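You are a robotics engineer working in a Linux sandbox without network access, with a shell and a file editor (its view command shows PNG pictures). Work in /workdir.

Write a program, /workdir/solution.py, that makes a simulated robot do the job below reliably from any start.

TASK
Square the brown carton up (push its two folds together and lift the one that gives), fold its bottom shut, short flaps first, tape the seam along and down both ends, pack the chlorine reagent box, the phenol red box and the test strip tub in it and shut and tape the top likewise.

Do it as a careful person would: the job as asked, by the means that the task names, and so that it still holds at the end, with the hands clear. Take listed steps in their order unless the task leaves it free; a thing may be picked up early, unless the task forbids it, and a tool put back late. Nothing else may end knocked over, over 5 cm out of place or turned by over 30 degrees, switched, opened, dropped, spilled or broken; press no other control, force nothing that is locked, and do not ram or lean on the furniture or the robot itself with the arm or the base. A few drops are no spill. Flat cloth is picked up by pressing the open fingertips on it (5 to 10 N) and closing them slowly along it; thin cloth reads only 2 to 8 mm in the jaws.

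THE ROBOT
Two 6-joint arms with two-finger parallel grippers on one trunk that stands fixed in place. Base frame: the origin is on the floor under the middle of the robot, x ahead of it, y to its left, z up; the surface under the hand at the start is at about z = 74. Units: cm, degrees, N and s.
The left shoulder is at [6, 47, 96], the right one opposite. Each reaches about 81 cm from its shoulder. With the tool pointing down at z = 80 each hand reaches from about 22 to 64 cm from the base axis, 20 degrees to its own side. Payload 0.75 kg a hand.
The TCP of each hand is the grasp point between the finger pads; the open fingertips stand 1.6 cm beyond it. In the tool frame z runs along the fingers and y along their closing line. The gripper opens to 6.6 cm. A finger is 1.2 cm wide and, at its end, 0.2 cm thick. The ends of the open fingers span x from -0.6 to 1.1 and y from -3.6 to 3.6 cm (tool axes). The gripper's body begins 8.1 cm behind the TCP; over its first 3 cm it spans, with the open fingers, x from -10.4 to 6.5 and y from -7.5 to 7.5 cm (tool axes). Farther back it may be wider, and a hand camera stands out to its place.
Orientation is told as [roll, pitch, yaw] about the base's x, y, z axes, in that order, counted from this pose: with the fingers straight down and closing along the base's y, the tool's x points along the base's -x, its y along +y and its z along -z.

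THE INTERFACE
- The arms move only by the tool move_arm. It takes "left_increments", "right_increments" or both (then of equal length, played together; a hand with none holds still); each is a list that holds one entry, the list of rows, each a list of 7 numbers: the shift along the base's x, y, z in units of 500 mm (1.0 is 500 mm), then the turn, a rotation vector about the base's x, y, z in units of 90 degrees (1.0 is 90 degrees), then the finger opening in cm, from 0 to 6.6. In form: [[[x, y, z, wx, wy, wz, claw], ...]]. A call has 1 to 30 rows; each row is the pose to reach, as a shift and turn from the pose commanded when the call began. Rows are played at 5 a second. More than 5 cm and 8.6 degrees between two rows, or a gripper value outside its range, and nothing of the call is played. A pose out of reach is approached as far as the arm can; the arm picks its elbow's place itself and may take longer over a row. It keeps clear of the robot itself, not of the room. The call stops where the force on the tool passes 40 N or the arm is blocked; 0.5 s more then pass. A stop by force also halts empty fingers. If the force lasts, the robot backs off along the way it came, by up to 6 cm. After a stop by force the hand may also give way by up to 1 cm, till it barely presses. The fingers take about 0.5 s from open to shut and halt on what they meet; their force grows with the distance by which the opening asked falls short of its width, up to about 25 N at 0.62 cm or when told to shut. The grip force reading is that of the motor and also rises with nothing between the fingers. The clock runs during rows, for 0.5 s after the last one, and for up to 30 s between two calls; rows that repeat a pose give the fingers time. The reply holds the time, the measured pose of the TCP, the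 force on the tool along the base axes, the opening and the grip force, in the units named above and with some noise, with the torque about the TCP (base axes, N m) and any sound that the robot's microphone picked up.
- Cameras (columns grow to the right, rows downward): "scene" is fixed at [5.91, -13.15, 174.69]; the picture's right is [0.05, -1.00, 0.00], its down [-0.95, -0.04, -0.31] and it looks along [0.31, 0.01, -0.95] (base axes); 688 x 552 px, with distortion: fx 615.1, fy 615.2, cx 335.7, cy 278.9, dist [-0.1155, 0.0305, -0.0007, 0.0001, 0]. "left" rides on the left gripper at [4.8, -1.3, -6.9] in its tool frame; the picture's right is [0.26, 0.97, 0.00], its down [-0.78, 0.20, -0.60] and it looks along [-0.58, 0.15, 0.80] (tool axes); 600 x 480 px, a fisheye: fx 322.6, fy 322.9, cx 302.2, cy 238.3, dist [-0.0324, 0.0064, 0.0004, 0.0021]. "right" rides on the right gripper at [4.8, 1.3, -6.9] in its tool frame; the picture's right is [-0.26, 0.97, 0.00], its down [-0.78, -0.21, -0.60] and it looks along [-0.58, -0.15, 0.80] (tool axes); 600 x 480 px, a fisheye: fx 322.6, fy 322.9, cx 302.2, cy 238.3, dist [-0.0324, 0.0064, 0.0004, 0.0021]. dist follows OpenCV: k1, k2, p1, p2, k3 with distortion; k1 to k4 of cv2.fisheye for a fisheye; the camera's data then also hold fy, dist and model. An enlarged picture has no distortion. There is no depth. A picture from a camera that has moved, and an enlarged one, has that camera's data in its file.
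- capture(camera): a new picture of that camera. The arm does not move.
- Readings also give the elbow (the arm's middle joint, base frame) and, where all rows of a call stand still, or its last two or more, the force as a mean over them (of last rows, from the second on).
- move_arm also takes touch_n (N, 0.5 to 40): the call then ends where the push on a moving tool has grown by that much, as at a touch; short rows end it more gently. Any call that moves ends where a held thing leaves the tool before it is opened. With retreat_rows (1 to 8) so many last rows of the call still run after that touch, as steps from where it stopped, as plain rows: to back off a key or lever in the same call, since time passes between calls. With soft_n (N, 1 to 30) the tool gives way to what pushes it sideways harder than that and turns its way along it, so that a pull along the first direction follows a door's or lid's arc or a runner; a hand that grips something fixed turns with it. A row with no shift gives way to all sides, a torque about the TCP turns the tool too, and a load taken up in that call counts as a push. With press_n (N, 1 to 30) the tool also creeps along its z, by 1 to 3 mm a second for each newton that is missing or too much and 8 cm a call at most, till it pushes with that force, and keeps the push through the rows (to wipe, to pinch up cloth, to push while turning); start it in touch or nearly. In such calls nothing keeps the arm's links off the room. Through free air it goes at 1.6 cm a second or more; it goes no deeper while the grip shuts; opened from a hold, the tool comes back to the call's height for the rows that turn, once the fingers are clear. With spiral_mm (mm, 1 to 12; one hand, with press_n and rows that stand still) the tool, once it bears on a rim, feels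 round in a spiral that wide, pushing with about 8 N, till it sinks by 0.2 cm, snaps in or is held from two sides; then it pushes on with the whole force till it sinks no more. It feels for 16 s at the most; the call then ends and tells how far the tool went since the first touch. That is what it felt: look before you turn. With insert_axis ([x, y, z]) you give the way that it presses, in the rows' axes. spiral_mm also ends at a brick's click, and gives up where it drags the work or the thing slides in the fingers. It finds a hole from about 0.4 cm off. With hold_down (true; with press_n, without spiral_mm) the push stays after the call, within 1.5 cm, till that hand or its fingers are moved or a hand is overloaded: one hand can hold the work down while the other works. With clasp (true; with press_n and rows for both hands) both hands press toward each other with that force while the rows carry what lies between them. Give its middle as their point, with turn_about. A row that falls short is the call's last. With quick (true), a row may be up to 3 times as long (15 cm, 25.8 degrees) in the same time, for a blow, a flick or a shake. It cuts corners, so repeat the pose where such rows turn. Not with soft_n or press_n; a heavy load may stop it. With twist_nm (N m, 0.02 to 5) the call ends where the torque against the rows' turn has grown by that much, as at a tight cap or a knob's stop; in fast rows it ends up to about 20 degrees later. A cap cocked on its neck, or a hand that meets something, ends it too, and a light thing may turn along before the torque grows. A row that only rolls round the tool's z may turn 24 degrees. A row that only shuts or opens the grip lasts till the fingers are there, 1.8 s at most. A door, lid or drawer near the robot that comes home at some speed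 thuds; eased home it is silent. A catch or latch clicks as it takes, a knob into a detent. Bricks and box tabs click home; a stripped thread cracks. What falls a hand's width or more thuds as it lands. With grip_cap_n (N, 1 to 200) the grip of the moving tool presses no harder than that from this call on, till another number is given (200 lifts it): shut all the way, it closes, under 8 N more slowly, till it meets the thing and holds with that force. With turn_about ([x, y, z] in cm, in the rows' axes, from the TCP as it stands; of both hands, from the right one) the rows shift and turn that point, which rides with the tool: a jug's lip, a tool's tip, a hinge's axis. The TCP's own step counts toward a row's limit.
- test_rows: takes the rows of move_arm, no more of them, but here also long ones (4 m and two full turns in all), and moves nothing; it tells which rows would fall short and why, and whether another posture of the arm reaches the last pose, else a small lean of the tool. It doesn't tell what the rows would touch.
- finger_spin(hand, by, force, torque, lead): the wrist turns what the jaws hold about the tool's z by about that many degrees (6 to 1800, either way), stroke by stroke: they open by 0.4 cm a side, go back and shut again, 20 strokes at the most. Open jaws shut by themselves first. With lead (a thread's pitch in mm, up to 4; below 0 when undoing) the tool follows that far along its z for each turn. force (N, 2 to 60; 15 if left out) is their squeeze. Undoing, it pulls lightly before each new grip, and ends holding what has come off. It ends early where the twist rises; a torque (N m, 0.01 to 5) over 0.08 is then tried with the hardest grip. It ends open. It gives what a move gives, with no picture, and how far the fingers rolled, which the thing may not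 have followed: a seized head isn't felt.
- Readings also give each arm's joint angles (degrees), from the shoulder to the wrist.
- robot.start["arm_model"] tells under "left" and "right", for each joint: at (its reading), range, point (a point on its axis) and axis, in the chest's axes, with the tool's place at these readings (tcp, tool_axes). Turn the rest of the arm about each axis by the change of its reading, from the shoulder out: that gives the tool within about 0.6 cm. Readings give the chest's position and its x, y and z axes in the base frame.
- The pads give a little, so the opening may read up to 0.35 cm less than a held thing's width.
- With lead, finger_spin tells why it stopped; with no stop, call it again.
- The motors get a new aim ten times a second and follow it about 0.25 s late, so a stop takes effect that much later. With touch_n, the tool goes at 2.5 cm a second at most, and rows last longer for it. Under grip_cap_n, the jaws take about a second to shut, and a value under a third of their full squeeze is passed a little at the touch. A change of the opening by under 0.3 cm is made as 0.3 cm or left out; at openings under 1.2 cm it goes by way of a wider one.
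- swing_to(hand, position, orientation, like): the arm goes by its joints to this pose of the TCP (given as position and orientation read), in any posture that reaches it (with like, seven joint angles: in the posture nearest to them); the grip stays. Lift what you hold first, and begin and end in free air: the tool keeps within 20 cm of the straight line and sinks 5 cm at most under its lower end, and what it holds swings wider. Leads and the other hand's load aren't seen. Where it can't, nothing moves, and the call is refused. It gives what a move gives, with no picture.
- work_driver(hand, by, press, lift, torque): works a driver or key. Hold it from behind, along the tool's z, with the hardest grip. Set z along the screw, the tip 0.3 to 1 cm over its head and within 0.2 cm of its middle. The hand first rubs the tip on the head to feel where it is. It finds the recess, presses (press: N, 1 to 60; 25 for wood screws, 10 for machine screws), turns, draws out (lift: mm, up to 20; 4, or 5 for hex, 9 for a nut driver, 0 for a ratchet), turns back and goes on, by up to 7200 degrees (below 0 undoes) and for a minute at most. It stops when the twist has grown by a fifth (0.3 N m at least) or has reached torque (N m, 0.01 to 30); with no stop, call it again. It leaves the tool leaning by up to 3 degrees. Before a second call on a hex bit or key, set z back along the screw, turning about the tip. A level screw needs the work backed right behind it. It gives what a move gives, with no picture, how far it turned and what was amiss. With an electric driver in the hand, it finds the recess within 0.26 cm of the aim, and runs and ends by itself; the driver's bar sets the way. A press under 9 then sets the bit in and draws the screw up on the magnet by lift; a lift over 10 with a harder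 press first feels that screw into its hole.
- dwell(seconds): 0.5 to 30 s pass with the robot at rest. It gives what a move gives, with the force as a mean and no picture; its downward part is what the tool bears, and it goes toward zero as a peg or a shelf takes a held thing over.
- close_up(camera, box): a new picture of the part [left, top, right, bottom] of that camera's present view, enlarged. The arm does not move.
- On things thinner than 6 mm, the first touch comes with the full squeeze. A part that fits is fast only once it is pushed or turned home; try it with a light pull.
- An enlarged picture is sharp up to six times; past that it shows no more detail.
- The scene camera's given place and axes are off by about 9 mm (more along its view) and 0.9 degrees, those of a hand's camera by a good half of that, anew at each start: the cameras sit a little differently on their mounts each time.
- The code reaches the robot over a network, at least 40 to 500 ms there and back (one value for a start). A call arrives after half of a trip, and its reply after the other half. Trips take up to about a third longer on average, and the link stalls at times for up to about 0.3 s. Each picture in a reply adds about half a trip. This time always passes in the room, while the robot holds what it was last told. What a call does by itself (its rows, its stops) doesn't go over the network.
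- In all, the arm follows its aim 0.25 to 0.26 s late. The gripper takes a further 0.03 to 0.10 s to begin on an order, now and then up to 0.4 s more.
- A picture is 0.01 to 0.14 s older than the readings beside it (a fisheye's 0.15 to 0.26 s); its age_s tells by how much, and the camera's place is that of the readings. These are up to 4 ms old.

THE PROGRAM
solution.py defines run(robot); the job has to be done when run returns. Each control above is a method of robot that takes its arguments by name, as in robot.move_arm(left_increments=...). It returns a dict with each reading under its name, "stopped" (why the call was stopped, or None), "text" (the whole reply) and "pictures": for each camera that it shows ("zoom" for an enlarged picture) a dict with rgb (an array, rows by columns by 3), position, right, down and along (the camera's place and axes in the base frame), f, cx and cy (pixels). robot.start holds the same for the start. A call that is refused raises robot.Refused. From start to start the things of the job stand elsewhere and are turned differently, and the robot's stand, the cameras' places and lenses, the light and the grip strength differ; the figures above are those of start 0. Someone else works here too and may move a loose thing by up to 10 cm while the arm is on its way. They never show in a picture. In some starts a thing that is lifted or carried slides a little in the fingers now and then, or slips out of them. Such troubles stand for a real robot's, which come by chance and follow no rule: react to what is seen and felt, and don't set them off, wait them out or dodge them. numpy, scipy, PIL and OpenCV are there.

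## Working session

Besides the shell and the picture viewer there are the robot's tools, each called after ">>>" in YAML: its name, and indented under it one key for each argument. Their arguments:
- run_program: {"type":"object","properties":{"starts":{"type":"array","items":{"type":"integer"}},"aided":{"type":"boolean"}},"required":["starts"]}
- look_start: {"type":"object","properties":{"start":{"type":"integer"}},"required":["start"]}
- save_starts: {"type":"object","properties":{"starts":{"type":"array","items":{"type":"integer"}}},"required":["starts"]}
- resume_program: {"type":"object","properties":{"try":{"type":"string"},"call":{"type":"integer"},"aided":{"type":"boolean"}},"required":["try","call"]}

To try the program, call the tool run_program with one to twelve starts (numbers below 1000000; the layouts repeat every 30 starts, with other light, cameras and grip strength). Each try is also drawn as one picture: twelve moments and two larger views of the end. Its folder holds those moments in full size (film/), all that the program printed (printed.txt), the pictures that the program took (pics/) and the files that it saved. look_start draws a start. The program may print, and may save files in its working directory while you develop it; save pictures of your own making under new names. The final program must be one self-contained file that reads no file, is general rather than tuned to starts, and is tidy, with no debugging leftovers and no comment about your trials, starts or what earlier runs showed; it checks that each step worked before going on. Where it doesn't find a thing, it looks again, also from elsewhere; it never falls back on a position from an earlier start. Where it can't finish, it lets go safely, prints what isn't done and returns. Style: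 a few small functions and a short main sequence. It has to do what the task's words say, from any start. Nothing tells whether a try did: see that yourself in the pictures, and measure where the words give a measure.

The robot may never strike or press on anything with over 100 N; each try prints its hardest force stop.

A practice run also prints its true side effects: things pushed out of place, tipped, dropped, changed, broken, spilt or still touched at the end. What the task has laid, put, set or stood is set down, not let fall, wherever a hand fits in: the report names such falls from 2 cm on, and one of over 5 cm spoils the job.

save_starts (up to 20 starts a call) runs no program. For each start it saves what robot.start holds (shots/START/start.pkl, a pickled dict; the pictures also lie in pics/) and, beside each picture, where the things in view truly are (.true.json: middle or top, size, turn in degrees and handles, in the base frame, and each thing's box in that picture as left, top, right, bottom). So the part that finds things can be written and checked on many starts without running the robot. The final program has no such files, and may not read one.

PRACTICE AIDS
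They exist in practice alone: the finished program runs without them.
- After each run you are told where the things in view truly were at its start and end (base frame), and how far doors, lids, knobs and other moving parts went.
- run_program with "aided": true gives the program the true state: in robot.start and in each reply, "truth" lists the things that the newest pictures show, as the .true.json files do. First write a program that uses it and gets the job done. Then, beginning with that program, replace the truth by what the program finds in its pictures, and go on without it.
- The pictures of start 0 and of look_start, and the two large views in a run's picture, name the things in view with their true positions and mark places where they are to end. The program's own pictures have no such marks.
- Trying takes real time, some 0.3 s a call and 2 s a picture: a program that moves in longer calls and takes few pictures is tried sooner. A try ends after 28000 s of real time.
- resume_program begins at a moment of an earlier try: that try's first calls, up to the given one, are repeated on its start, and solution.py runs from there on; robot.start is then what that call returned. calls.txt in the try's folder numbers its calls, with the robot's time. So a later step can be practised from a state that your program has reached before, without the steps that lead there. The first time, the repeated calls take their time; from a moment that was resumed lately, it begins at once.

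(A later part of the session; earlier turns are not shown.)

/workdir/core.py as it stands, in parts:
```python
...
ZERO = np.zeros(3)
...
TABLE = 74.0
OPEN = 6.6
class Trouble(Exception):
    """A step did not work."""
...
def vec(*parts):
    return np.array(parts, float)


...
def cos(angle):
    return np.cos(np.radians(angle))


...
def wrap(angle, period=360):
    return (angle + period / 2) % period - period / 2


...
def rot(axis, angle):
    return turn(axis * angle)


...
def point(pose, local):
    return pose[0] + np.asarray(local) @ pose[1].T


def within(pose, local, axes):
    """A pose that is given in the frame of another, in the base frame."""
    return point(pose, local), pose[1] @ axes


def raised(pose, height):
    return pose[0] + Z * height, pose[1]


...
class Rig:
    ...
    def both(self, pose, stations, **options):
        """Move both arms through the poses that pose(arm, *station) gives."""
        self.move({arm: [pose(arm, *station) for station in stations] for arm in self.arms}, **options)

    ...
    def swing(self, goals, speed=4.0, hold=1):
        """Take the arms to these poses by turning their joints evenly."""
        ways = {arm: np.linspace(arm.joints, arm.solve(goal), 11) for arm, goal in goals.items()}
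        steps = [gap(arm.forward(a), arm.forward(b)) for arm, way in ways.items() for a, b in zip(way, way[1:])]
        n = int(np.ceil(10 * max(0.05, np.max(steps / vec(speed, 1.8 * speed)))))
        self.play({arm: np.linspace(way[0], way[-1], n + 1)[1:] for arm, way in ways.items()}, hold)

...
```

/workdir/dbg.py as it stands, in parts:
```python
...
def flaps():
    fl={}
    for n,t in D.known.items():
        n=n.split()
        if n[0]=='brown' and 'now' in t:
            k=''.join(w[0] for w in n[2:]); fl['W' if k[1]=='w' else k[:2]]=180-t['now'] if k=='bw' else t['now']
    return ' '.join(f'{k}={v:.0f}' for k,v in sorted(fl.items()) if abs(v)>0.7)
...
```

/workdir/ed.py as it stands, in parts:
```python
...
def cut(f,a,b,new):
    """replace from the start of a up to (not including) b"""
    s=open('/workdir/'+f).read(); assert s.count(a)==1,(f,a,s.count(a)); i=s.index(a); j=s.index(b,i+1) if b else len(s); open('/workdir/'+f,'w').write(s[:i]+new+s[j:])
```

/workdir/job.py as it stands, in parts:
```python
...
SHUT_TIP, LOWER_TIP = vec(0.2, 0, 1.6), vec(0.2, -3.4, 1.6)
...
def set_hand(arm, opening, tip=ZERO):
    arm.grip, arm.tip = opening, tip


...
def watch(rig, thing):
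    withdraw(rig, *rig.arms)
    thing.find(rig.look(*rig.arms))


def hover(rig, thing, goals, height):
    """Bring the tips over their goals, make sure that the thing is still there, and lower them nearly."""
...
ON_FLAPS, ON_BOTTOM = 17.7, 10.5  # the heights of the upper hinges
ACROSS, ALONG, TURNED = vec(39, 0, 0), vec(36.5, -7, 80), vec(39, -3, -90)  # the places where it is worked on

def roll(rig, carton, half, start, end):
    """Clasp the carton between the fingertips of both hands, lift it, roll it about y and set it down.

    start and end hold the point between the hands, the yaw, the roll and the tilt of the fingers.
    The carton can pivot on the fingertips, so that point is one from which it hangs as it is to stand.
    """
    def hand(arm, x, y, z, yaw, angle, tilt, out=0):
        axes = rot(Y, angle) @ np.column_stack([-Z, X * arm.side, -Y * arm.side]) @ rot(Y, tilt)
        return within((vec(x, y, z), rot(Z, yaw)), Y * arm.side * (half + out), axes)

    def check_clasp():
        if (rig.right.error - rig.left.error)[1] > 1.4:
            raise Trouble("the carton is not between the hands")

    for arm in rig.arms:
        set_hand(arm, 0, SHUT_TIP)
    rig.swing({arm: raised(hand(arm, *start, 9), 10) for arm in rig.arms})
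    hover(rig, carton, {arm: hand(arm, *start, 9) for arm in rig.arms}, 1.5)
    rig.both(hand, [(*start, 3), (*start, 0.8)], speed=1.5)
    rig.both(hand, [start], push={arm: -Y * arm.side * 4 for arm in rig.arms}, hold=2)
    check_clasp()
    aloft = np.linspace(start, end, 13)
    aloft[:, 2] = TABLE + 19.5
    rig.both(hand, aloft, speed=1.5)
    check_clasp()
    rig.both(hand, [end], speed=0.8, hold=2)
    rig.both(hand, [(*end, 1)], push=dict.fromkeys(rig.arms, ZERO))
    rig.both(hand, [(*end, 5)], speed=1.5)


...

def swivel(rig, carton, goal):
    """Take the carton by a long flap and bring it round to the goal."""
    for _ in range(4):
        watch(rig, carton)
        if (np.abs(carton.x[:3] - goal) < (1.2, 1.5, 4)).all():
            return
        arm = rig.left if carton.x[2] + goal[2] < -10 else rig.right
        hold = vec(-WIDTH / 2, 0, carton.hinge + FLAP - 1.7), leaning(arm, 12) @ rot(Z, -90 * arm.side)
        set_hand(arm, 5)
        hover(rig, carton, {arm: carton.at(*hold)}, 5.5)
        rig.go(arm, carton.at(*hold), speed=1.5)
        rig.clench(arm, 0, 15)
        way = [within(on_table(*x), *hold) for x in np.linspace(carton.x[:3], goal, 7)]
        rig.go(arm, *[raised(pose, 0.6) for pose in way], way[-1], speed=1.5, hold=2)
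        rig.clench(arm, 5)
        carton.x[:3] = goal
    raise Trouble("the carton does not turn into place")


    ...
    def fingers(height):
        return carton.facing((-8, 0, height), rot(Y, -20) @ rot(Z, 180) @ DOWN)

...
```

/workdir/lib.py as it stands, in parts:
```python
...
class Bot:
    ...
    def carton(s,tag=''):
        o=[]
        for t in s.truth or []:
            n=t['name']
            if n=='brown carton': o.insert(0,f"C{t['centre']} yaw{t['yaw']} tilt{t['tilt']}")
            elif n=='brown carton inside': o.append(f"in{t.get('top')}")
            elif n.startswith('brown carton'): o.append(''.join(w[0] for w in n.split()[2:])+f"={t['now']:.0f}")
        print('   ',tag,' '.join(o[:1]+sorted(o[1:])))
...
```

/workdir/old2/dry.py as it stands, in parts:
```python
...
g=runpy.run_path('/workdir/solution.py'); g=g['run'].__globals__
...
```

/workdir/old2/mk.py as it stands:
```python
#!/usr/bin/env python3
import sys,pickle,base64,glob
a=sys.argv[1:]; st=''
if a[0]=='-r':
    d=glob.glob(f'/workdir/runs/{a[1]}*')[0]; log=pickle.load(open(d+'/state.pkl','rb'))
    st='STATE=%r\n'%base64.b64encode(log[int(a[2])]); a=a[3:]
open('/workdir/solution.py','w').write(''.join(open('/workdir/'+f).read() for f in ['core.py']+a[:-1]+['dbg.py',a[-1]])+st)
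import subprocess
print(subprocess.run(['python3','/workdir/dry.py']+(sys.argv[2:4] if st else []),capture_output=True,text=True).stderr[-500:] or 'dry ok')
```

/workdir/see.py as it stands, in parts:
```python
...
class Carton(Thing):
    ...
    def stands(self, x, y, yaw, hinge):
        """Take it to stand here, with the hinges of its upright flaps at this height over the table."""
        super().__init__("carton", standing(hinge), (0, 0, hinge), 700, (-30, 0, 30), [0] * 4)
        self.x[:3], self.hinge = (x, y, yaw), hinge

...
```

```bash
cd /workdir; cat dbg.py mk.py dry.py dry_extra.py x1.py x2.py; cat lg tr_ ms ed.py off.py
```

```text
# ---- dev harness
import pickle, base64, time, traceback, sys
from PIL import Image
np.set_printoptions(precision=2,suppress=True,linewidth=200)
class D: known={}; fresh=set(); base=0; calls=0; log={}; last=None; t=0; finds=0; heard=[]; shots=0
LOG=sys.stdout if 'dry' in __import__('os').getcwd() else open('log.txt','w')
def say(*a): print(f'[{D.base+D.calls}]',' '.join(' '.join(str(x) for x in a).split()).replace('[ ','[').replace('. ',' ').replace('.]',']').replace(' ]',']'),file=LOG,flush=True)
class Spy:
    def __init__(s,r): s.r=r; s.start=r.start; s.Refused=r.Refused; s.see(r.start)
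    def see(s,r):
        if 'truth' in r: D.known.update({t['name']:t for t in r['truth']}); D.fresh={t['name'] for t in r['truth']}
        if 'left_position' in r: D.last={k:v for k,v in r.items() if k!='pictures'}
        h=[l[7:] for l in r.get('text','').split('\n') if l.startswith('heard')]; D.heard+=h
        if r.get('stopped'): say('STOP',r['stopped'][:130])
        elif ' short' in r.get('text',''): say('TEXT',[l[:200] for l in r['text'].split('\n') if 'short' in l])
    def __getattr__(s,n):
        def f(**k):
            r=getattr(s.r,n)(**k); D.calls+=1
            if D.calls>globals().get('CAP',1e9): say('CAP'); raise SystemExit
            s.see(r); return r
        return f
def flaps():
    fl={}
    for n,t in D.known.items():
        n=n.split()
        if n[0]=='brown' and 'now' in t:
            k=''.join(w[0] for w in n[2:]); fl['W' if k[1]=='w' else k[:2]]=180-t['now'] if k=='bw' else t['now']
    return ' '.join(f'{k}={v:.0f}' for k,v in sorted(fl.items()) if abs(v)>0.7)
def true_x(th):
    t=D.known.get({'carton':'brown carton','tape gun':'blue tape gun'}.get(th.name,th.name))
    if not t: return None
    if th.name!='carton': return vec(*t['centre'][:2],t['yaw'])
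    if len(th.x)==4: return vec(*t['centre'][:2],t['yaw']+90)
    l,r=(D.known.get(f'brown carton {s} wall') for s in ('left','right'))
    if l and r:
        l,r=vec(*l['centre']),vec(*r['centre']); return vec(*(l+r)[:2]/2,th.x[2]+wrap(heading(l-r)-90-th.x[2],180))
def line(tag='',*arms):
    o=tag
    for a in arms: o+=f" {a.name[0].upper()}{a.pose[0].round(1)} e{a.error.round(1)} F{np.round(D.last[a.name+'_force'])}"+(f" w{a.width}" if a.grip<6.6 else '')
    t=D.known.get('brown carton'); h=D.heard[:]; D.heard.clear()
    say(o,f"C{t['centre']} y{t['yaw']:.0f} t{t['tilt']}" if t else '',flaps(),h or '')
def keep(file,views,**k):
    pickle.dump(dict(views=[(dict(v.lens,rgb=cv2.imencode('.jpg',v.lens['rgb'],[1,95])[1]),v.arm.name,v.q,v.arm.errors) for v in views],whites={v.arm.name:v.arm.whites[:15] for v in views},known=D.known,**k),open(file+'.pkl','wb'))
_fit=fit
def fit(*a,**k):
    x,D.support=_fit(*a,**k)
    D.fitx=x; D.best=max(getattr(D,'best',0),D.support)
    if len(x)>20: say('calib',D.support.round(2),len(a[0]),'L',x[3:18].round(1),'R',x[18:].round(1)); keep('calib',a[0])
    return x,D.support
_find=Thing.find
def find(th,views,*a,**k):
    x0=th.x.copy(); n=f'f{D.base+D.calls:04d}'; keep(n,views,name=th.name,x=x0,hinge=getattr(th,'hinge',None)); D.best=0
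    try: r=_find(th,views,*a,**k)
    except Trouble: say('NOT FOUND',th.name,round(float(D.best),2),true_x(th)); raise
    t=true_x(th); d='?' if t is None else np.r_[th.x[:2]-t[:2],0 if 'tub' in th.name else wrap(th.x[2]-t[2])].round(1)
    say('find',th.name[:6],''.join(v.arm.name[0] for v in views),th.x.round(1),'err',d,f's{D.best:.2f} moved {r:.1f}',flaps() if th.name=='carton' else ''); return r
Thing.find=find
_stayed=Thing.stayed
def stayed(th,views):
    keep(f'f{D.base+D.calls:04d}',views,name=th.name,x=th.x,hinge=getattr(th,'hinge',None)); r=_stayed(th,views)
    if not r or D.support<0.7: say('stayed',r,round(float(D.support),2),(D.fitx-th.x).round(1))
    return r
Thing.stayed=stayed
_recover=recover
def recover(rig):
    e=sys.exc_info()[1]; say('TROUBLE',e,[f.name for f in traceback.extract_tb(e.__traceback__)][1:4] if e else ''); line('',*rig.arms)
    if globals().get('STRICT'): raise SystemExit
    _recover(rig)
_play=Rig.play
def play(rig,tracks,*a,**k):
    for arm,rows in tracks.items():
        for q in rows:
            if (q<JOINT_RANGE[:,0]-3).any() or (q>JOINT_RANGE[:,1]+3).any(): say('RANGE',arm.name,q.round(0),[f.name for f in traceback.extract_stack()][-5:-1]); break
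    _play(rig,tracks,*a,**k); st=traceback.extract_stack(); fs=[f for f in st if f.name in TRACE]
    if fs and 'brown carton' in D.known and not any(f.name in ('withdraw','swing','settle','rise') for f in st):
        f=fs[-1]; c=D.things[0]; t=true_x(c); P=c.pose; o=f'{f.name[:6]}:{(f.line or "")[4:22]}|'
        for arm in tracks: o+=f" {arm.name[0].upper()}{((arm.pose[0]-P[0])@P[1]).round(2)} e{(arm.error@P[1]).round(1)} F{np.round(D.last[arm.name+'_force'])}"+(f" w{arm.width}" if arm.grip<6.6 else '')
        h=D.heard[:]; D.heard.clear(); tt=D.known['brown carton']
        say(o,'C',np.r_[((vec(*t[:2],74)-P[0])@P[1])[:2],wrap(t[2]-c.x[2])].round(1) if t is not None else '',f"z{tt['centre'][2]} t{tt['tilt']}",flaps(),h or '')
Rig.play=play; TRACE=()
def snap(rig,c,name=None,at=None,half=90):
    v=rig.look(c)[0]; p=v.lens
    if at is not None:
        u,w=v.project(vec(*at)); H,W=p['rgb'].shape[:2]; hv=half*H/W; u=np.clip(u,half,W-half); w=np.clip(w,hv,H-hv)
        p=rig.robot.close_up(camera=c.name,box=[int(u-half),int(w-hv),int(u+half),int(w+hv)])['pictures']['zoom']
    if name is None: name=f'a{D.shots:02d}'; D.shots+=1
    Image.fromarray(p['rgb']).save(name+'.png'); keep(name,[v]); return v
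def mark(rig,things,tag):
    st=([{k:v for k,v in o.__dict__.items() if k not in('model','robot','stand','left','right','arms')} for o in (rig.left,rig.right,rig,*things)],D.known,D.base+D.calls,D.last)
    D.log[tag]=pickle.dumps(st); pickle.dump(D.log,open('state.pkl','wb'))
def run(robot):
    st=pickle.loads(base64.b64decode(STATE)) if 'STATE' in globals() else None
    if st and 'left_position' not in robot.start: robot.start=dict(st[3],**robot.start)
    robot=Spy(robot); rig=Rig(robot); carton,items,gun=Carton(),contents(),Gun(); things=[carton,*items,gun]
    if st:
        for o,d in zip((rig.left,rig.right,rig,*things),[d for d in st[0] if set(d)!={'errors'}]): o.__dict__.update(d)
        D.known,D.base=st[1],st[2]
        if len(carton.x)>4: carton.model=standing(carton.hinge)
    D.rig,D.things=rig,things
    steps=work(rig,carton,items,gun)
    try:
        for i,(name,step,*args) in enumerate(steps):
            if i<FIRST: continue
            mark(rig,things,i); say(f'== {i} {name} t={D.last["clock"]:.0f}')
            if i>LAST: break
            attempt(rig,step,*args)
        else: mark(rig,things,len(steps)); say(f'== end t={D.last["clock"]:.0f}')
        if 'extra' in globals(): extra(rig,carton,items,gun)
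    except Trouble as e: say('GAVE UP',e)
    except SystemExit: pass
    except Exception:
        if LOG is sys.stdout: raise
        say('CRASH',traceback.format_exc()[-900:]); print('crash')
def scene(rig,tag=None):
    p=rig.robot.capture(camera='scene')['pictures']['scene']
    Image.fromarray(p['rgb']).save(f's{D.shots:02d}.png'); D.shots+=1
    if tag is not None: line(tag,*rig.arms)
def gtrue(rig,tag=''):
    """hold parameters from the truth"""
    arm=rig.right; g=D.known['blue tape gun']; p,R=arm.pose_at(arm.q); off=getattr(D,'gauge',vec(-0.7,-0.1,0))
    c=R.T@(vec(*g['centre'])+off-p); h=R.T@(vec(*g['handles'][0])+off-p)
    F=D.things[0].facing(ZERO,np.eye(3)); d=unit(c-h); n=unit(np.cross(d,Y)); n=n if n[2]<0 else -n
    x=rot(n,-11)@d; y=np.cross(n,x); G=np.column_stack([x,y,n]); tcp=vec(0,0,2.9)-G.T@c
    say(tag,f"p{np.degrees(np.arcsin(G[2,0])):.0f} k{-np.degrees(np.arcsin(G[1,0])):.0f}",(tcp-GRASP).round(1),'ro',((p+R@(c+G@(ROLLER-Z*2.9))-F[0])@F[1]).round(1),f"w{arm.width}",'' if 'blue tape gun' in D.fresh else 'STALE',D.heard[:] or ''); D.heard.clear()
    return tcp,G.T
#!/usr/bin/env python3
"""mk.py [-r TRY STEP] [-l LAST] [-s] [extra.py]"""
import sys,pickle,base64,glob,subprocess
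a=sys.argv[1:]; tail='FIRST,LAST=0,99\n'; first=0; last=99; st=''; ex=''; dry=[]
while a:
    k=a.pop(0)
    if k=='-r':
        d=glob.glob(f'/workdir/runs/{a.pop(0)}*')[0]; tag=a.pop(0); tag=int(tag) if tag.isdigit() else tag; b=pickle.load(open(d+'/state.pkl','rb'))[tag]
        first=tag if isinstance(tag,int) else 99; st+='STATE=%r\n'%base64.b64encode(b); print('resume',d.split('/')[-1],'call',pickle.loads(b)[2]); dry=[d.split('start')[-1]]
    elif k=='-l': last=int(a.pop(0))
    elif k=='-t': st+='TRACE=%r\n'%a.pop(0).split(',')
    elif k=='-c': st+='CAP=%d\n'%int(a.pop(0))
    elif k=='-s': st+='STRICT=1\n'
    else: ex+=open(k).read()
src=''.join(open('/workdir/'+f).read() for f in ('core.py','see.py','job.py','main.py','dbg.py'))+ex+f'FIRST,LAST={first},{last}\n'+st
open('/workdir/solution.py','w').write(src)
r=subprocess.run(['python3','/workdir/dry.py']+dry,capture_output=True,text=True); print(r.stdout[-1500:],r.stderr[-1200:])
"""Runs solution.py against a mock that only follows the commands."""
import sys,pickle,glob,os,io,json,contextlib,numpy as np,runpy
os.makedirs('/tmp/dry',exist_ok=True); os.chdir('/tmp/dry')
for s in (sys.argv[1:] or ['12']):
    g=runpy.run_path('/workdir/solution.py'); g=g['run'].__globals__; vec=g['vec']
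    st=pickle.load(open(f'/workdir/shots/{int(s)%30}/start.pkl','rb')); known=json.load(open('/workdir/v/layouts.json'))[str(int(s)%30)]
    class Mock:
        Refused=ZeroDivisionError
        def __init__(s): s.start=dict(st,truth=[])
        def __getattr__(s,n):
            def f(**k):
                for v in (k.get('left_increments'),k.get('right_increments')):
                    if v:
                        a=np.vstack([np.zeros(7),v[0]]); r=g['Rotation'].from_rotvec(a[:,3:6]*90,degrees=True)
                        assert np.linalg.norm(np.diff(a[:,:3],axis=0),axis=1).max()*50<5 and np.degrees((r[1:]*r[:-1].inv()).magnitude()).max()<8.6,'row too long'
                return dict(s.start,stopped=None,text='',pictures=dict(st['pictures'],zoom=st['pictures']['scene']))
            return f
    rd=g['Arm'].read
    def read(s,r):
        if not hasattr(s,'joints'): return rd(s,r)
        s.q=s.joints; s.width=s.grip or getattr(g['D'],'width',0)
    g['Arm'].read=read
    def find(th,views,*a,**k):
        if not th.x[:2].any(): th.x[:3]=known[th.name]
        if hasattr(th,'width'): g['D'].width=th.width
        if th.name=='carton' and len(th.x)==4 and g['D'].calls>getattr(g['D'],'bore',1e9): th.x[:3]=44.2,-1,-2
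        import traceback
        if th.name=='carton' and len(th.x)==4 and th.x[3]<6 and 'square' in [f.name for f in traceback.extract_stack()]:
            g['D'].sq=getattr(g['D'],'sq',0)+1
            if g['D'].sq>3: th.x[3]=10
        return 0
    g['Thing'].find=find
    g['Thing'].stayed=lambda *a:True
    def guesses(th,views): find(th,views); return [th.x]
    g['Thing'].guesses=guesses
    def bear(rig,arm,force,most,**k): rig.go(arm,push=force); g['D'].bore=g['D'].calls
    g['Rig'].bear=bear
    g['Rig'].look=lambda s,*c:[]
    g['fit']=lambda v,m,x,*a,**k:(np.array(x,float),1)
    g['keep']=lambda *a,**k:0; g['snap']=g['scene']=g['gtrue']=lambda *a,**k:0; g['STRICT']=1
    if os.path.exists('/workdir/dry_extra.py'): exec(open('/workdir/dry_extra.py').read())
    o=io.StringIO()
    g['LOG']=o
    try:
        with contextlib.redirect_stdout(o): g['run'](Mock())
    finally:
        L=o.getvalue().split('\n'); bad=[l for l in L if any(w in l for w in ('CRASH','RANGE','TROUBLE','GAVE','CLEAR'))]
        if os.environ.get('VERBOSE'): print(o.getvalue())
        print(s,'dry',[l for l in L if '==' in l][-1:],*bad[:5],sep='\n ' if bad else ' ')
_pl=g['_play']
def pl(rig,tracks,*a,**k):
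    import traceback
    who=[f.name for f in traceback.extract_stack()]
    if 'swing' in who:
      for arm,rows in tracks.items():
        for q in rows:
            pose=arm.pose_at(q); P=np.vstack([g['point'](pose,g['BODY']),g['point'](pose,[[0,3.4,1.6],[0,-3.4,1.6]])]); x,y,z=P.T
            lim=79.5 if 'calibrate' in who else 79.2
            if z.min()<lim or ((x<19)&(z<84.2)).any() or ((x>61)&(y<10)&(z<75+(x-59)*1.3)).any():
                g['say']('CLEAR',arm.name,who[-5:-2],pose[0].round(1),z.min().round(1),x.min().round(1),x.max().round(1)); break
    return _pl(rig,tracks,*a,**k)
g['_play']=pl

_pl2=g['_play']
def pl2(rig,tracks,*a,**k):
    import traceback
    who=[f.name for f in traceback.extract_stack()]; c=g['D'].things[0]
    if 'swing' in who and c.x[:2].any():
      B=c.model.shape(c.x).reshape(-1,3); Bl=(B-c.pose[0])@c.pose[1]; lo,hi=Bl.min(0)-0.8,Bl.max(0)+0.8
      for arm,rows in tracks.items():
        for q in rows:
            pose=arm.pose_at(q); w=arm.grip/2+0.2
            P=np.vstack([g['point'](pose,g['edge_points'](g['BODY'][None]).reshape(-1,3)),g['point'](pose,[[0,s*w,z] for s in(1,-1) for z in (1.6,-2,-5)])]); P=(P-c.pose[0])@c.pose[1]
            if ((P>lo)&(P<hi)).all(1).any(): g['say']('CLEAR carton',arm.name,who[-6:-2],pose[0].round(1)); break
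    return _pl2(rig,tracks,*a,**k)
g['_play']=pl2
_pl=Rig.play
def pl(rig,tracks,*a,**k):
    _pl(rig,tracks,*a,**k); st=traceback.extract_stack()
    fs=[f for f in st if f.name in ('tape_end','tape_seam')]
    if fs and not any(f.name in('settle','search','pick','bear') for f in st) and 'blue tape gun' in D.known and rig.right in tracks:
        c=D.things[0]; F=c.facing(ZERO,np.eye(3)); o=f'{(fs[-1].line or "")[4:30]}|'; arm=rig.right
        o+=f" {((arm.pose[0]-F[0])@F[1]).round(1)} e{(arm.error@F[1]).round(1)}"
        gtrue(rig,o+f" T{D.last['right_ft_torque'][1]} F{norm(vec(*D.last['right_force'])):.0f} C{(true_x(c)-c.x[:3]+(-0.7,-0.1,0)).round(1)}")
    if any(f.name=='roll' for f in st) and not any(f.name in('settle','swing','hover') for f in st): scene(rig,'roll')
Rig.play=pl
def extra(rig,carton,items,gun):
    L,R=rig.arms; watch(rig,carton)
    rise(rig,L,R); set_hand(L,6)
    p=vec(36,2,104); rig.swing({L:(p,DOWN)},hold=2)
    P=aimed(R,p+Z*10,leaning(R,85),32); say(R.solve(P).round(0),P[0]); rig.swing({R:P},hold=2); snap(rig,R); pickle.dump(L.pose,open('h0.pkl','wb'))
    rig.swing({L:(p,rot(Z,-90)@DOWN)},hold=2); snap(rig,R); pickle.dump(L.pose,open('h1.pkl','wb'))
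    rig.swing({L:(p+(0,6,4),leaning(L,75))},hold=2); snap(rig,R); pickle.dump(L.pose,open('h2.pkl','wb'))
#!/bin/bash
# lg RUN [from-step] [n]
for d in runs/$1*; do echo "#### $d"; grep -v '|' $d/log.txt | cut -c1-150 | awk -v s="== ${2:-2} " 'index($0,s){p=1} p||/TROUB|NOT|stayed|STOP|TEXT/' | head -${3:-36}; done
#!/bin/bash
# tr_ RUN from to
awk -F'[][]' -v a=$2 -v b=$3 '$2>=a && $2<=b' runs/$1*/log.txt | cut -c1-${4:-170}
#!/usr/bin/env python3
"""ms RUN glob [cols] [crop l,t,r,b] [size]"""
import sys,glob
from PIL import Image
a=sys.argv; fs=sorted(glob.glob(f'/workdir/runs/{a[1]}*/{a[2]}.png')); cols=int(a[3]) if len(a)>3 else 4
ims=[Image.open(f).convert('RGB') for f in fs]
if len(a)>4 and a[4]!='-': ims=[im.crop(tuple(map(int,a[4].split(',')))) for im in ims]
w=int(a[5]) if len(a)>5 else 1280//cols; h=w*ims[0].size[1]//ims[0].size[0]
W=Image.new('RGB',(w*min(cols,len(ims)),h*((len(ims)+cols-1)//cols)))
for i,im in enumerate(ims): W.paste(im.resize((w,h),Image.LANCZOS),(i%cols*w,i//cols*h))
W.save('/workdir/v/m.jpg',quality=90); print(len(ims))
def sub(f,a,b):
    s=open('/workdir/'+f).read(); assert s.count(a)==1,(f,a,s.count(a)); open('/workdir/'+f,'w').write(s.replace(a,b))
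def cut(f,a,b,new):
    """replace from the start of a up to (not including) b"""
    s=open('/workdir/'+f).read(); assert s.count(a)==1,(f,a,s.count(a)); i=s.index(a); j=s.index(b,i+1) if b else len(s); open('/workdir/'+f,'w').write(s[:i]+new+s[j:])
exec(open('/workdir/core.py').read()); exec(open('/workdir/see.py').read())
import pickle,glob,json,time
from PIL import Image,ImageDraw
np.set_printoptions(precision=2,suppress=True,linewidth=170)
def shot(s): return pickle.load(open(f'/workdir/shots/{s}/start.pkl','rb'))
def pk(run,name): return pickle.load(open(glob.glob(f'/workdir/runs/{run}*/{name}.pkl')[0],'rb'))
def truth(s):
    k={}
    for f in glob.glob(f'/workdir/shots/{s}/pics/*.true.json'): k.update({t['name']:t for t in json.load(open(f))['things']})
    return k
_s=shot(12); L=Arm('left',_s); R=Arm('right',_s)
def Q(a,pose): return a.solve(pose).round(0),bool(a.reaches(pose))
def overlay(v,model,x,crop=True,size=500,reach=3):
    P=edge_points(model.shape(x)); i,n,w,_=v.match(model,P,reach); px=v.project(P).reshape(-1,2); p=px[i]
    lo=np.clip(px.min(0)-15,0,None) if crop else vec(0,0); hi=np.minimum(px.max(0)+15,v.hidden.shape[::-1]) if crop else vec(*v.hidden.shape[::-1])
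    d=max(20,(hi-lo).max()); k=size/d; lo=lo.astype(int)
    im=Image.fromarray(v.lens['rgb']).transform((size,size),Image.AFFINE,(1/k,0,lo[0],0,1/k,lo[1]),Image.BICUBIC); D=ImageDraw.Draw(im)
    for a,ww in zip(p,w):
        a=(a+.5-lo)*k; D.ellipse([a[0]-1.3,a[1]-1.3,a[0]+1.3,a[1]+1.3],fill=(0,255,0) if abs(ww)<2.5 else (255,0,0))
    return im
def sheet(ims,cols=4,out='/workdir/v/m.jpg'):
    w,h=ims[0].size; W=Image.new('RGB',(w*min(cols,len(ims)),h*((len(ims)+cols-1)//cols)))
    for i,im in enumerate(ims): W.paste(im,(i%cols*w,i//cols*h))
    W.save(out,quality=90)
def views_of(run,name):
    d=pk(run,name); C={'left':Arm('left',_s),'right':Arm('right',_s)}; V=[]
    for lens,n,q,e in d['views']:
        if n=='scene': continue
        C[n].q=q; C[n].errors=e; C[n].whites=list(d.get('whites',{}).get(n,C[n].whites)); V.append(View(dict(lens,rgb=cv2.imdecode(lens['rgb'],1)),C[n]))
    return V,d
```

```bash
cd /workdir; cat >> dry_extra.py <<'E'

_tk=g['Rig'].take
def tk(rig,reply):
    _tk(rig,reply); rig.rips+=3
g['Rig'].take=tk
E
python3 mk.py -r 082 7 -s -c 220 x1.py x2.py
```

```text
resume 082_start12 call 291
12
 dry
 ['[354] == end t=0']
 [345] CLEAR left ['swing', 'pl', 'play'] [40.6 11.8 84.8] 78.8 34.2 51.5
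 [345] CLEAR right ['swing', 'pl', 'play'] [33 -24.2 84.8] 78.8 22.2 39.4
 [357] RANGE left [52 44 22 5 110 50] ['run', 'extra', 'swing', 'pl']
 [359] RANGE left [57 51 11 -1 115 48] ['run', 'extra', 'swing', 'pl']
 [360] RANGE left [56 49 16 3 112 -34] ['run', 'extra', 'swing', 'pl']
 
```

```bash
cd /workdir; sed -i 's/p=vec(36,2,104)/p=vec(34,10,102)/' x2.py; python3 mk.py -r 082 7 -s -c 220 x1.py x2.py
```

```text
resume 082_start12 call 291
12
 dry
 ['[354] == end t=0']
 [345] CLEAR left ['swing', 'pl', 'play'] [40.6 11.8 84.8] 78.8 34.2 51.5
 [345] CLEAR right ['swing', 'pl', 'play'] [33 -24.2 84.8] 78.8 22.2 39.4
 
```

>>> resume_program:
  try: "082_start12"
  call: 291
  aided: true

```text
start 12: the program ran to its end; ended at 771 s after 90 calls; force stops 1, the hardest at 40 N; side effects: test carton front bottom is still touched; picture: runs/087_start12/film.png
truly, at the start (base frame, cm): brown carton middle [36.0, -4.1, 74.2], turned -78.0 degrees; chlorine reagent box middle [42.6, 20.5, 75.7], turned -34.0 degrees; brown carton inside top [31.6, -5.0, 81.8], turned -78.0 degrees; phenol red box middle [31.6, 26.9, 75.5], turned 141.0 degrees; test strip tub middle [55.7, 16.3, 76.2], turned -112.0 degrees; brown carton left bottom flap middle [26.9, -2.5, 74.8], turned to 0.0 degrees (shut 90.0, open 0.0); brown carton left top flap middle [43.5, 1.1, 74.8], turned to 0.0 degrees (shut 90.0, open 0.0); brown carton front bottom flap middle [27.3, -6.0, 74.2], turned to 0.0 degrees (shut 90.0, open 0.0); brown carton left wall middle [35.2, -0.7, 74.8], turned to 2.0 degrees (shut 90.0, open 0.0); brown carton back bottom flap middle [30.5, -20.6, 75.1], turned to 0.0 degrees (shut 90.0, open 0.0); brown carton back wall middle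 [39.2, -18.7, 75.1], turned to 178.0 degrees (shut 90.0, open 0.0); brown carton front top flap middle [44.7, -2.2, 74.2], turned to 0.0 degrees (shut 90.0, open 0.0); brown carton back top flap middle [47.9, -16.8, 75.1], turned to 0.0 degrees (shut 90.0, open 0.0)
truly, at the end (base frame, cm): brown carton middle [36.3, -12.0, 86.6], turned -10.0 degrees; chlorine reagent box middle [27.8, 16.3, 75.7], turned 0.0 degrees; brown carton inside top [37.7, -4.5, 91.1], turned -10.0 degrees; phenol red box middle [27.8, 26.1, 75.5], turned -180.0 degrees; test strip tub middle [55.7, 19.0, 76.2], turned -113.0 degrees; brown carton back wall middle [38.8, 3.1, 86.6], turned to 89.2 degrees (shut 90.0, open 0.0); brown carton front bottom flap middle [37.0, -8.3, 91.7], turned to 90.3 degrees (shut 90.0, open 0.0); brown carton right bottom flap middle [44.8, -5.8, 91.3], turned to 90.0 degrees (shut 90.0, open 0.0); brown carton back bottom flap middle [38.1, -0.6, 91.7], turned to 89.8 degrees (shut 90.0, open 0.0); brown carton back top flap middle [38.8, 3.1, 77.8], turned to 0.5 degrees (shut 90.0, open 0.0); brown carton right wall middle [48.6, -6.4, 86.6], turned to 90.8 degrees (shut 90.0, open 0.0); brown carton left bottom flap middle [30.3, -3.1, 91.3], turned to 90.0 degrees (shut 90.0, open 0.0); brown carton left wall middle [26.5, -2.5, 86.6], turned to 90.8 degrees (shut 90.0, open 0.0); brown carton right top flap middle [48.6, -6.4, 78.2], turned to -0.0 degrees (shut 90.0, open 0.0); brown carton left top flap middle [26.6, -2.5, 78.2], turned to 0.3 degrees (shut 90.0, open 0.0); leaflet middle [71.4, -14.1, 87.3], turned -91.0 degrees
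truly, parts that move: brown carton left bottom flap turns from 90 (shut) to 0 (open) degrees: 0 at the start, 0 to 96.3 on the way, 90 at the end; brown carton left top flap turns from 90 (shut) to 0 (open) degrees: 0 at the start, 0 to 0.3 on the way, 0.3 at the end; brown carton front bottom flap turns from 90 (shut) to 0 (open) degrees: 0 at the start, -1.5 to 90.3 on the way, 90.3 at the end; brown carton left wall turns from 90 (shut) to 0 (open) degrees: 2 at the start, 2 to 91.6 on the way, 90.8 at the end; brown carton back bottom flap turns from 90 (shut) to 0 (open) degrees: 0 at the start, -1.4 to 90.3 on the way, 89.8 at the end; brown carton back wall turns from 90 (shut) to 0 (open) degrees: 178 at the start, 88.4 to 178 on the way, 89.2 at the end; brown carton front top flap turns from 90 (shut) to 0 (open) degrees: 0 at the start, -4.2 to 1.8 on the way, -3.8 at the end; brown carton back top flap turns from 90 (shut) to 0 (open) degrees: 0 at the start, -2 to 2.5 on the way, 0.5 at the end
```

```bash
cd /workdir; cut -c1-220 runs/087*/log.txt; ls runs/087*
```

```text
[291] == 7 tape the bottom t=572
[293] find tape g r [38.9 -50.9 3.7] err [-0.8 -0.2 1.7] s0.72 moved 64.0
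[301] find tape g rrrr [38.8 -50.7 1.1] err [-0.9 0 -0.9] s0.66 moved 0.2
[303] find tape g r [38.8 -50.7 4] err [-0.9 -0 2] s0.61 moved 0.1
[312] stayed True 0.63 [-0 -0.3 -0 0 0 -0 0]
[332] go(right, wall(1, *start),| [13.9 0 -5.2] e[0.2 0 -0.2] T-0.08 F9 C[-0.1 0.5 1.6] p-14 k1 [-0.1 -0.2 0] ro [13.7 0.5 -5.2] w2.17
[333] move({right: [wall(-depth,| [11 -0.2 -5.6] e[-0 -0.2 -0.6] T-0.67 F19 C[-0.1 0.4 1.6] p-12 k-4 [-0.2 -0.3 -0] ro [12.7 0.7 -6.1] w2.24
[334] go(right, wall(-depth, *fi| [10.6 0 -0.6] e[-0.4 0 -0.6] T-0.74 F19 C[-0.1 0.4 1.6] p-11 k-5 [-0.2 -0.3 0] ro [12.4 1.4 -0.9] w2.26 ['rip, rip']
[335] move({right: [wall(0.3, *f| [12.8 -0 0.1] e[-0.2 -0 0.1] T0.17 F11 C[-0.1 0.4 1.6] p-11 k-0 [-0.3 -0.2 0] ro [13.2 1.4 -0.3] w2.17
[336] go(right, seam(12.8, 2.4, | [10.1 0.1 2.9] e[-0.1 0.1 -0.4] T0.03 F15 C[-0.1 0.4 1.6] p-11 k0 [-0.3 -0.2 -0] ro [10.3 1.5 2.6] w2.17
[340] go(right, seam(1, top), sp| [1.5 -0.1 2.2] e[0.5 -0.1 -0] T-0.2 F8 C[-0.1 0.5 1.4] p-12 k0 [-0.3 -0.2 0] ro [1.7 1 1.9] w2.17 ['rip', 'rip, rip, rip']
[343] go(right, seam(-10.8, top)| [-10.5 -0.1 2.1] e[0.3 -0.1 -0.1] T-0.16 F7 C[-0.1 0.4 1.6] p-12 k1 [-0.2 -0.2 0] ro [-10.4 1 1.9] w2.17 ['rip, rip, rip']
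[348] go(right, seam(-11, top + | [-11.2 0 2.4] e[-0.2 0 -0.4] T0.01 F12 C[-0.1 0.5 1.6] p-12 k0 [-0.2 -0.3 0] ro [-10.9 1.2 2.2] w2.17
[349] go(right, seam(-11.5, top | [-13.7 0.1 2.1] e[-0.4 0.1 -0.1] T0.28 F2 C[-0.1 0.5 1.6] p-11 k0 [-0.1 -0.1 0.1] ro [-13.5 1.4 2.1] w2.17
[350] go(right, wall(1, *start),| [-14.1 -0 -1.6] e[-0.4 -0 -0.1] T0.37 F2 C[-0.1 0.5 1.6] p-12 k1 [-0.2 -0.1 -0] ro [-14 1.1 -1.8] w2.17
[351] move({right: [wall(-depth,| [-12.6 0.1 -1.3] e[-0.5 0.1 0.2] T0.78 F6 C[-0.1 0.5 1.6] p-12 k4 [-0.1 -0 -0] ro [-13.3 0.9 -2.2] w2.2 ['rip']
[352] go(right, wall(-depth, *fi| [-12.5 0.3 -4.2] e[-0.4 0.3 0.2] T0.76 F6 C[-0.1 0.5 1.6] p-13 k3 [-0.1 0 -0] ro [-13.2 0.8 -5] w2.2 ['rip']
[353] move({right: [wall(0.3, *f| [-13.2 0.1 -4.4] e[-0.2 0.1 0] T0.22 F2 C[-0.1 0.5 1.6] p-12 k3 [-0.2 -0 -0] ro [-13.8 1 -5.3] w2.2
[362] == 8 turn the carton over t=735
[366] find carton lr [36.5 -5.5 79.4 88 88 91.8 91.5] err [-0.9 -0.2 -0.6] s0.91 moved 0.8 W=91 bb=90 bt=2 fb=90 lb=90 rb=90
[375] roll L[38 3 82.7] e[-0.1 0.1 -0.1] F[-6 6 4] w0.0 R[34.7 -14 82.7] e[-0.2 -0 -0.1] F[-3 -3 2] w0.0 C[36.1, -12.9, 86.6] y-10 t90 W=91 bb=90 bt=2 fb=90 lb=90 rb=90 ['snap']
[377] roll L[38.1 2.4 82.8] e[0.2 0.2 -0] F[-5 9 5] w0.0 R[35.1 -13.4 82.6] e[0 -0.2 -0.2] F[-5 -7 5] w0.0 C[36.1, -12.9, 86.6] y-10 t90 W=91 bb=90 bt=2 fb=90 lb=90 rb=90
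[380] roll L[38.4 4.3 93.6] e[-0.6 -0.5 0.1] F[8 -4 -5] w0.0 R[38.4 -10.3 93.4] e[-0.6 0.5 -0.1] F[6 4 -6] w0.0 C[36.0, -12.7, 86.6] y-10 t90 W=91 bb=90 bt=1 fb=90 lb=90 rb=90
[381] STOP stopped in row 9 (right hand): the force on the tool passed its limit at 40 N (the readings are from after the stop); the commande
[381] TROUBLE stopped in row 9 (right hand): the force on the tool passed its limit at 40 N (the readings are from after the stop); the commanded pose is now the measured one ['turn_over', 'roll', 'both']
[381] L[38.3 4.4 87.9] e[0 0 0] F[2 -2 -5] w0.0 R[39.4 -9.4 92.8] e[0 0 0] F[4 1 -0] w0.02 C[36.3, -12.0, 86.6] y-10 t90 W=91 bb=90 fb=90 ft=-4 lb=90 rb=90
calls.txt
f0293.pkl
f0301.pkl
f0303.pkl
f0312.pkl
f0366.pkl
f0370.pkl
film
film.png
log.txt
pics
printed.txt
s00.png
s01.png
s02.png
solution.py
state.pkl
```

View /workdir/runs/087_start12/film.png

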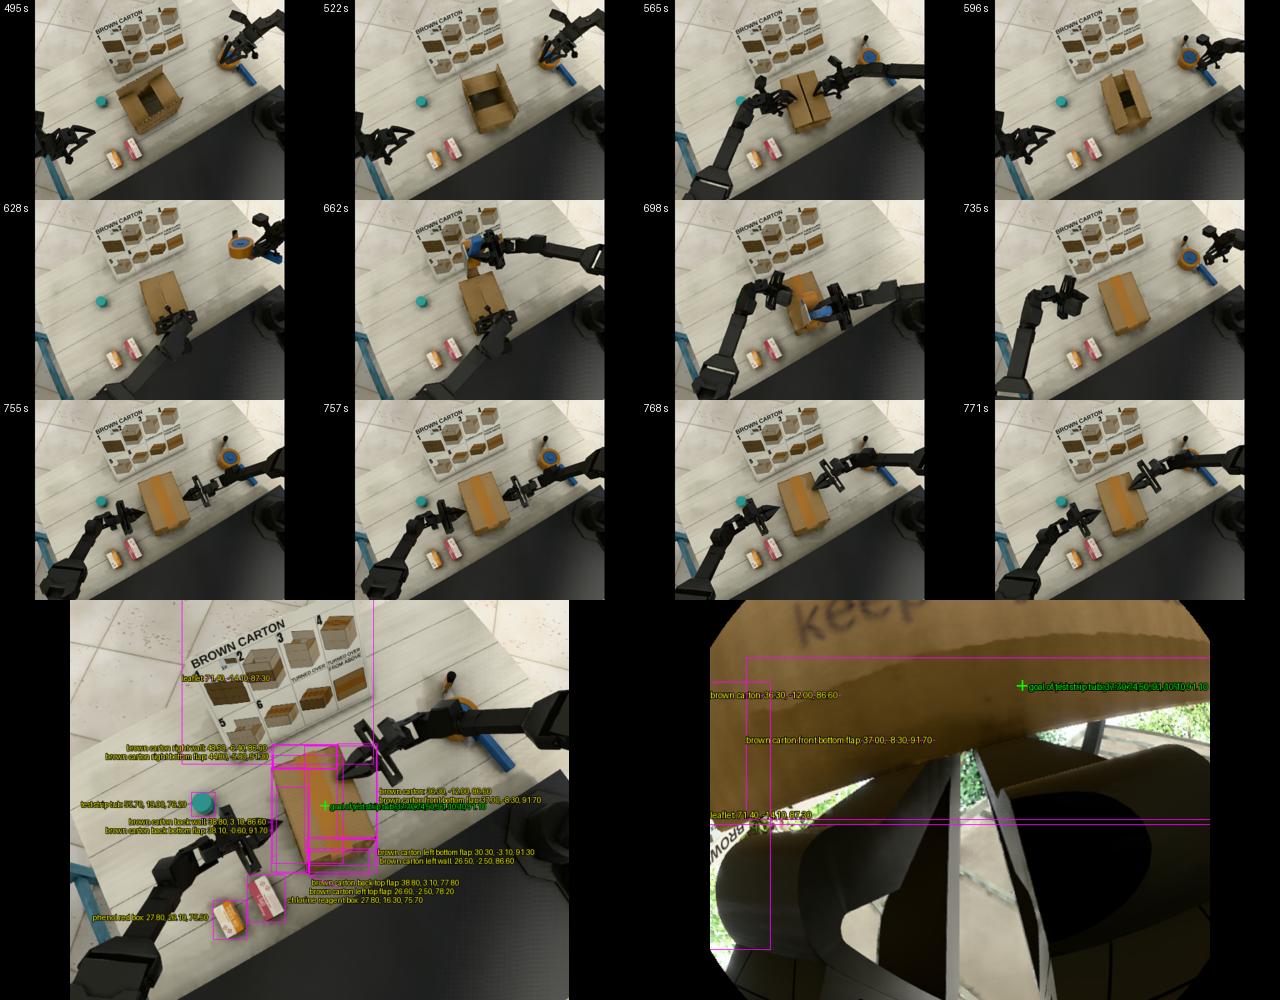

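```bash
cd /workdir; ./ms 087 's0*' 3 150,50,550,400 420
```

```text
3
```

View /workdir/v/m.jpg

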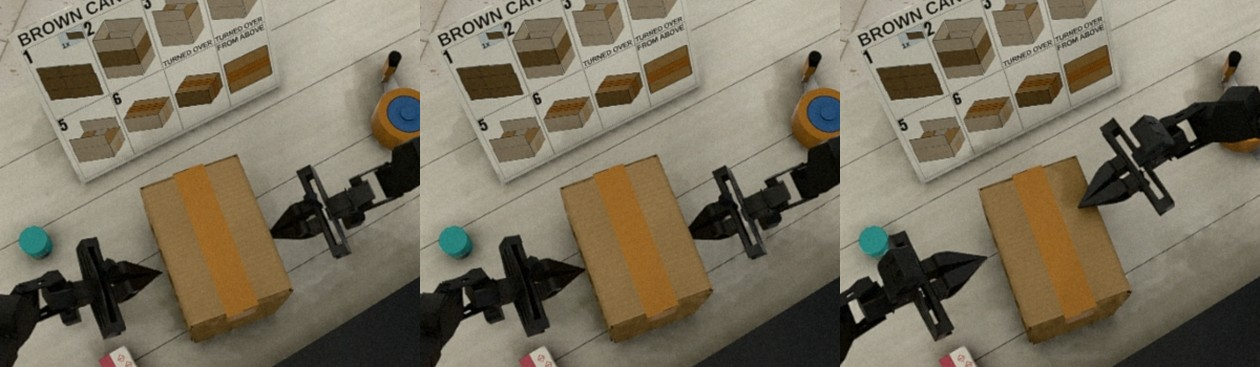

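```bash
cd /workdir; python3 - <<'E'
from ed import *
cut('job.py','def roll(rig','def swivel(','''def roll(rig, carton, half, opening, force, start, end):
    """Clasp the carton between the fingertips of both hands, lift it, roll it about y and set it down.

    start and end hold the point between the hands, the yaw, the roll and the tilt of the fingers.
    The carton can pivot on the fingertips, so that point is one from which it hangs as it is to stand.
    """
    def hand(arm, x, y, z, yaw, angle, tilt, out=0):
        axes = rot(Y, angle) @ np.column_stack([-Z, X * arm.side, -Y * arm.side]) @ rot(Y, tilt)
        return within((vec(x, y, z), rot(Z, yaw)), Y * arm.side * (half + out), axes)

    def check_clasp():
        if (rig.right.error - rig.left.error)[1] > force / 7:
            raise Trouble("the carton is not between the hands")

    for arm in rig.arms:
        set_hand(arm, opening, SHUT_TIP)
    rig.swing({arm: raised(hand(arm, *start, 9), 10) for arm in rig.arms})
    hover(rig, carton, {arm: hand(arm, *start, 9) for arm in rig.arms}, 1.5)
    rig.both(hand, [(*start, 3), (*start, 0.8)], speed=1.5)
    rig.both(hand, [start], push={arm: -Y * arm.side * force for arm in rig.arms}, hold=2)
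    check_clasp()
    aloft = np.linspace(start, end, 13)
    aloft[:, 2] = TABLE + 19.5
    rig.both(hand, aloft[:1], speed=0.8)
    check_clasp()
    rig.both(hand, aloft[1:7], speed=1.5)
    rig.both(hand, aloft[7:], speed=1.5)
    check_clasp()
    rig.both(hand, [end], speed=0.8, hold=2)
    rig.both(hand, [(*end, 1)], push=dict.fromkeys(rig.arms, ZERO))
    rig.both(hand, [(*end, 5)], speed=1.5)


def stand(rig, carton):
    """Stand the lying carton on its top flaps."""
    watch(rig, carton)
    if not carton.hinge:
        middle = point(carton.pose, (-3.6, 0.1 - 7.85 * cos(carton.x[3]), 7.85))
        roll(rig, carton, 11.35, 0, 6, (*middle, carton.x[2], 0, 15), (*ACROSS[:2], TABLE + 16.1, 0, 90, 0))
        carton.stands(*ACROSS, ON_FLAPS)


def turn_over(rig, carton):
    """Stand the carton on its taped bottom."""
    watch(rig, carton)
    start = (*carton.x[:2], TABLE + 10, wrap(carton.x[2], 90), 180, -20)
    roll(rig, carton, 7.85, OPEN, 8, start, (*TURNED[:2], TABLE + 8, 0, 0, 20))
    carton.stands(*TURNED, ON_BOTTOM)


''')
E
python3 mk.py -r 087 8 -s -c 220 x1.py x2.py
```

```text
resume 087_start12 call 362
12
 dry
 ['[375] == end t=0']
 [365] CLEAR left ['swing', 'pl', 'play'] [40.6 11.8 85.9] 78.9 34.4 51.4
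 [365] CLEAR right ['swing', 'pl', 'play'] [33 -24.2 85.9] 78.9 22.2 39.2
 
```

>>> resume_program:
  try: "087_start12"
  call: 362
  aided: true

```text
start 12: the program ran to its end; ended at 761 s after 17 calls; force stops 0; side effects: none; picture: runs/088_start12/film.png
truly, at the start (base frame, cm): brown carton middle [36.0, -4.1, 74.2], turned -78.0 degrees; chlorine reagent box middle [42.6, 20.5, 75.7], turned -34.0 degrees; brown carton inside top [31.6, -5.0, 81.8], turned -78.0 degrees; phenol red box middle [31.6, 26.9, 75.5], turned 141.0 degrees; test strip tub middle [55.7, 16.3, 76.2], turned -112.0 degrees; brown carton left bottom flap middle [26.9, -2.5, 74.8], turned to 0.0 degrees (shut 90.0, open 0.0); brown carton left top flap middle [43.5, 1.1, 74.8], turned to 0.0 degrees (shut 90.0, open 0.0); brown carton front bottom flap middle [27.3, -6.0, 74.2], turned to 0.0 degrees (shut 90.0, open 0.0); brown carton left wall middle [35.2, -0.7, 74.8], turned to 2.0 degrees (shut 90.0, open 0.0); brown carton back bottom flap middle [30.5, -20.6, 75.1], turned to 0.0 degrees (shut 90.0, open 0.0); brown carton back wall middle [39.2, -18.7, 75.1], turned to 178.0 degrees (shut 90.0, open 0.0); brown carton front top flap middle [44.7, -2.2, 74.2], turned to 0.0 degrees (shut 90.0, open 0.0); brown carton back top flap middle [47.9, -16.8, 75.1], turned to 0.0 degrees (shut 90.0, open 0.0)
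truly, at the end (base frame, cm): brown carton middle [36.3, -12.5, 86.6], turned -10.0 degrees; chlorine reagent box middle [27.8, 16.3, 75.7], turned 0.0 degrees; brown carton inside top [37.6, -5.0, 91.1], turned -10.0 degrees; phenol red box middle [27.8, 26.1, 75.5], turned -180.0 degrees; test strip tub middle [55.7, 19.0, 76.2], turned -113.0 degrees; brown carton back bottom flap middle [38.0, -1.1, 91.7], turned to 89.8 degrees (shut 90.0, open 0.0); brown carton front bottom flap middle [36.9, -8.8, 91.7], turned to 90.3 degrees (shut 90.0, open 0.0); brown carton back wall middle [38.6, 2.7, 86.6], turned to 89.2 degrees (shut 90.0, open 0.0); brown carton left bottom flap middle [30.2, -3.7, 91.3], turned to 90.0 degrees (shut 90.0, open 0.0); brown carton right bottom flap middle [44.7, -6.2, 91.3], turned to 90.0 degrees (shut 90.0, open 0.0); brown carton left wall middle [26.4, -3.1, 86.6], turned to 90.8 degrees (shut 90.0, open 0.0); brown carton front top flap middle [36.3, -12.6, 77.8], turned to -0.5 degrees (shut 90.0, open 0.0); brown carton right wall middle [48.5, -6.8, 86.6], turned to 90.8 degrees (shut 90.0, open 0.0); brown carton back top flap middle [38.6, 2.6, 77.8], turned to 1.0 degrees (shut 90.0, open 0.0); brown carton left top flap middle [26.4, -3.1, 78.2], turned to 0.3 degrees (shut 90.0, open 0.0); brown carton right top flap middle [48.5, -6.8, 78.2], turned to -0.0 degrees (shut 90.0, open 0.0)
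truly, parts that move: brown carton left bottom flap turns from 90 (shut) to 0 (open) degrees: 0 at the start, 0 to 90 on the way, 90 at the end; brown carton left top flap turns from 90 (shut) to 0 (open) degrees: 0 at the start, 0 to 0.3 on the way, 0.3 at the end; brown carton front bottom flap turns from 90 (shut) to 0 (open) degrees: 0 at the start, 0 to 90.3 on the way, 90.3 at the end; brown carton left wall turns from 90 (shut) to 0 (open) degrees: 2 at the start, 2 to 91.6 on the way, 90.8 at the end; brown carton back bottom flap turns from 90 (shut) to 0 (open) degrees: 0 at the start, 0 to 90.3 on the way, 89.8 at the end; brown carton back wall turns from 90 (shut) to 0 (open) degrees: 178 at the start, 88.4 to 178 on the way, 89.2 at the end; brown carton front top flap turns from 90 (shut) to 0 (open) degrees: 0 at the start, -1.1 to 1.7 on the way, -0.5 at the end; brown carton back top flap turns from 90 (shut) to 0 (open) degrees: 0 at the start, -1.2 to 1.9 on the way, 1 at the end
```

```bash
cd /workdir; cut -c1-260 runs/088*/log.txt; ./ms 088 's0*' 3 150,50,550,400 420
```

```text
[362] == 8 turn the carton over t=735
[366] find carton lr [36.5 -5.5 79.4 88 88 91.3 91.6] err [-0.8 -0.1 -0.6] s0.92 moved 0.8 W=91 bb=90 bt=2 fb=90 lb=90 rb=90
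[375] roll L[37.9 3.1 83.9] e[-0.2 0 -0.1] F[-6 5 4] R[34.7 -13.9 84] e[-0.2 0.1 -0] F[-4 -3 4] C[36.1, -12.9, 86.6] y-10 t90 W=91 bb=90 bt=2 fb=90 lb=90 rb=90
[377] roll L[38.2 2.3 84] e[0.2 0.1 -0] F[-4 11 2] R[34.9 -13.3 83.8] e[-0.2 -0.1 -0.2] F[-5 -11 5] C[36.1, -12.9, 86.6] y-10 t90 W=91 bb=90 bt=1 fb=90 lb=90 rb=90
[379] roll L[36.7 1.1 93.8] e[-1.3 -1.1 0.3] F[-1 -2 -5] R[34.2 -12.3 93.7] e[-0.8 0.9 0.2] F[1 0 -7] C[36.3, -12.5, 86.6] y-10 t90 W=91 bb=90 bt=1 fb=90 lb=90 rb=90
[379] TROUBLE the carton is not between the hands ['turn_over', 'roll', 'check_clasp']
[379] L[36.7 1.1 93.8] e[-1.3 -1.1 0.3] F[-1 -2 -5] R[34.2 -12.3 93.7] e[-0.8 0.9 0.2] F[1 0 -7] C[36.3, -12.5, 86.6] y-10 t90 W=91 bb=90 bt=1 fb=90 lb=90 rb=90
3
```

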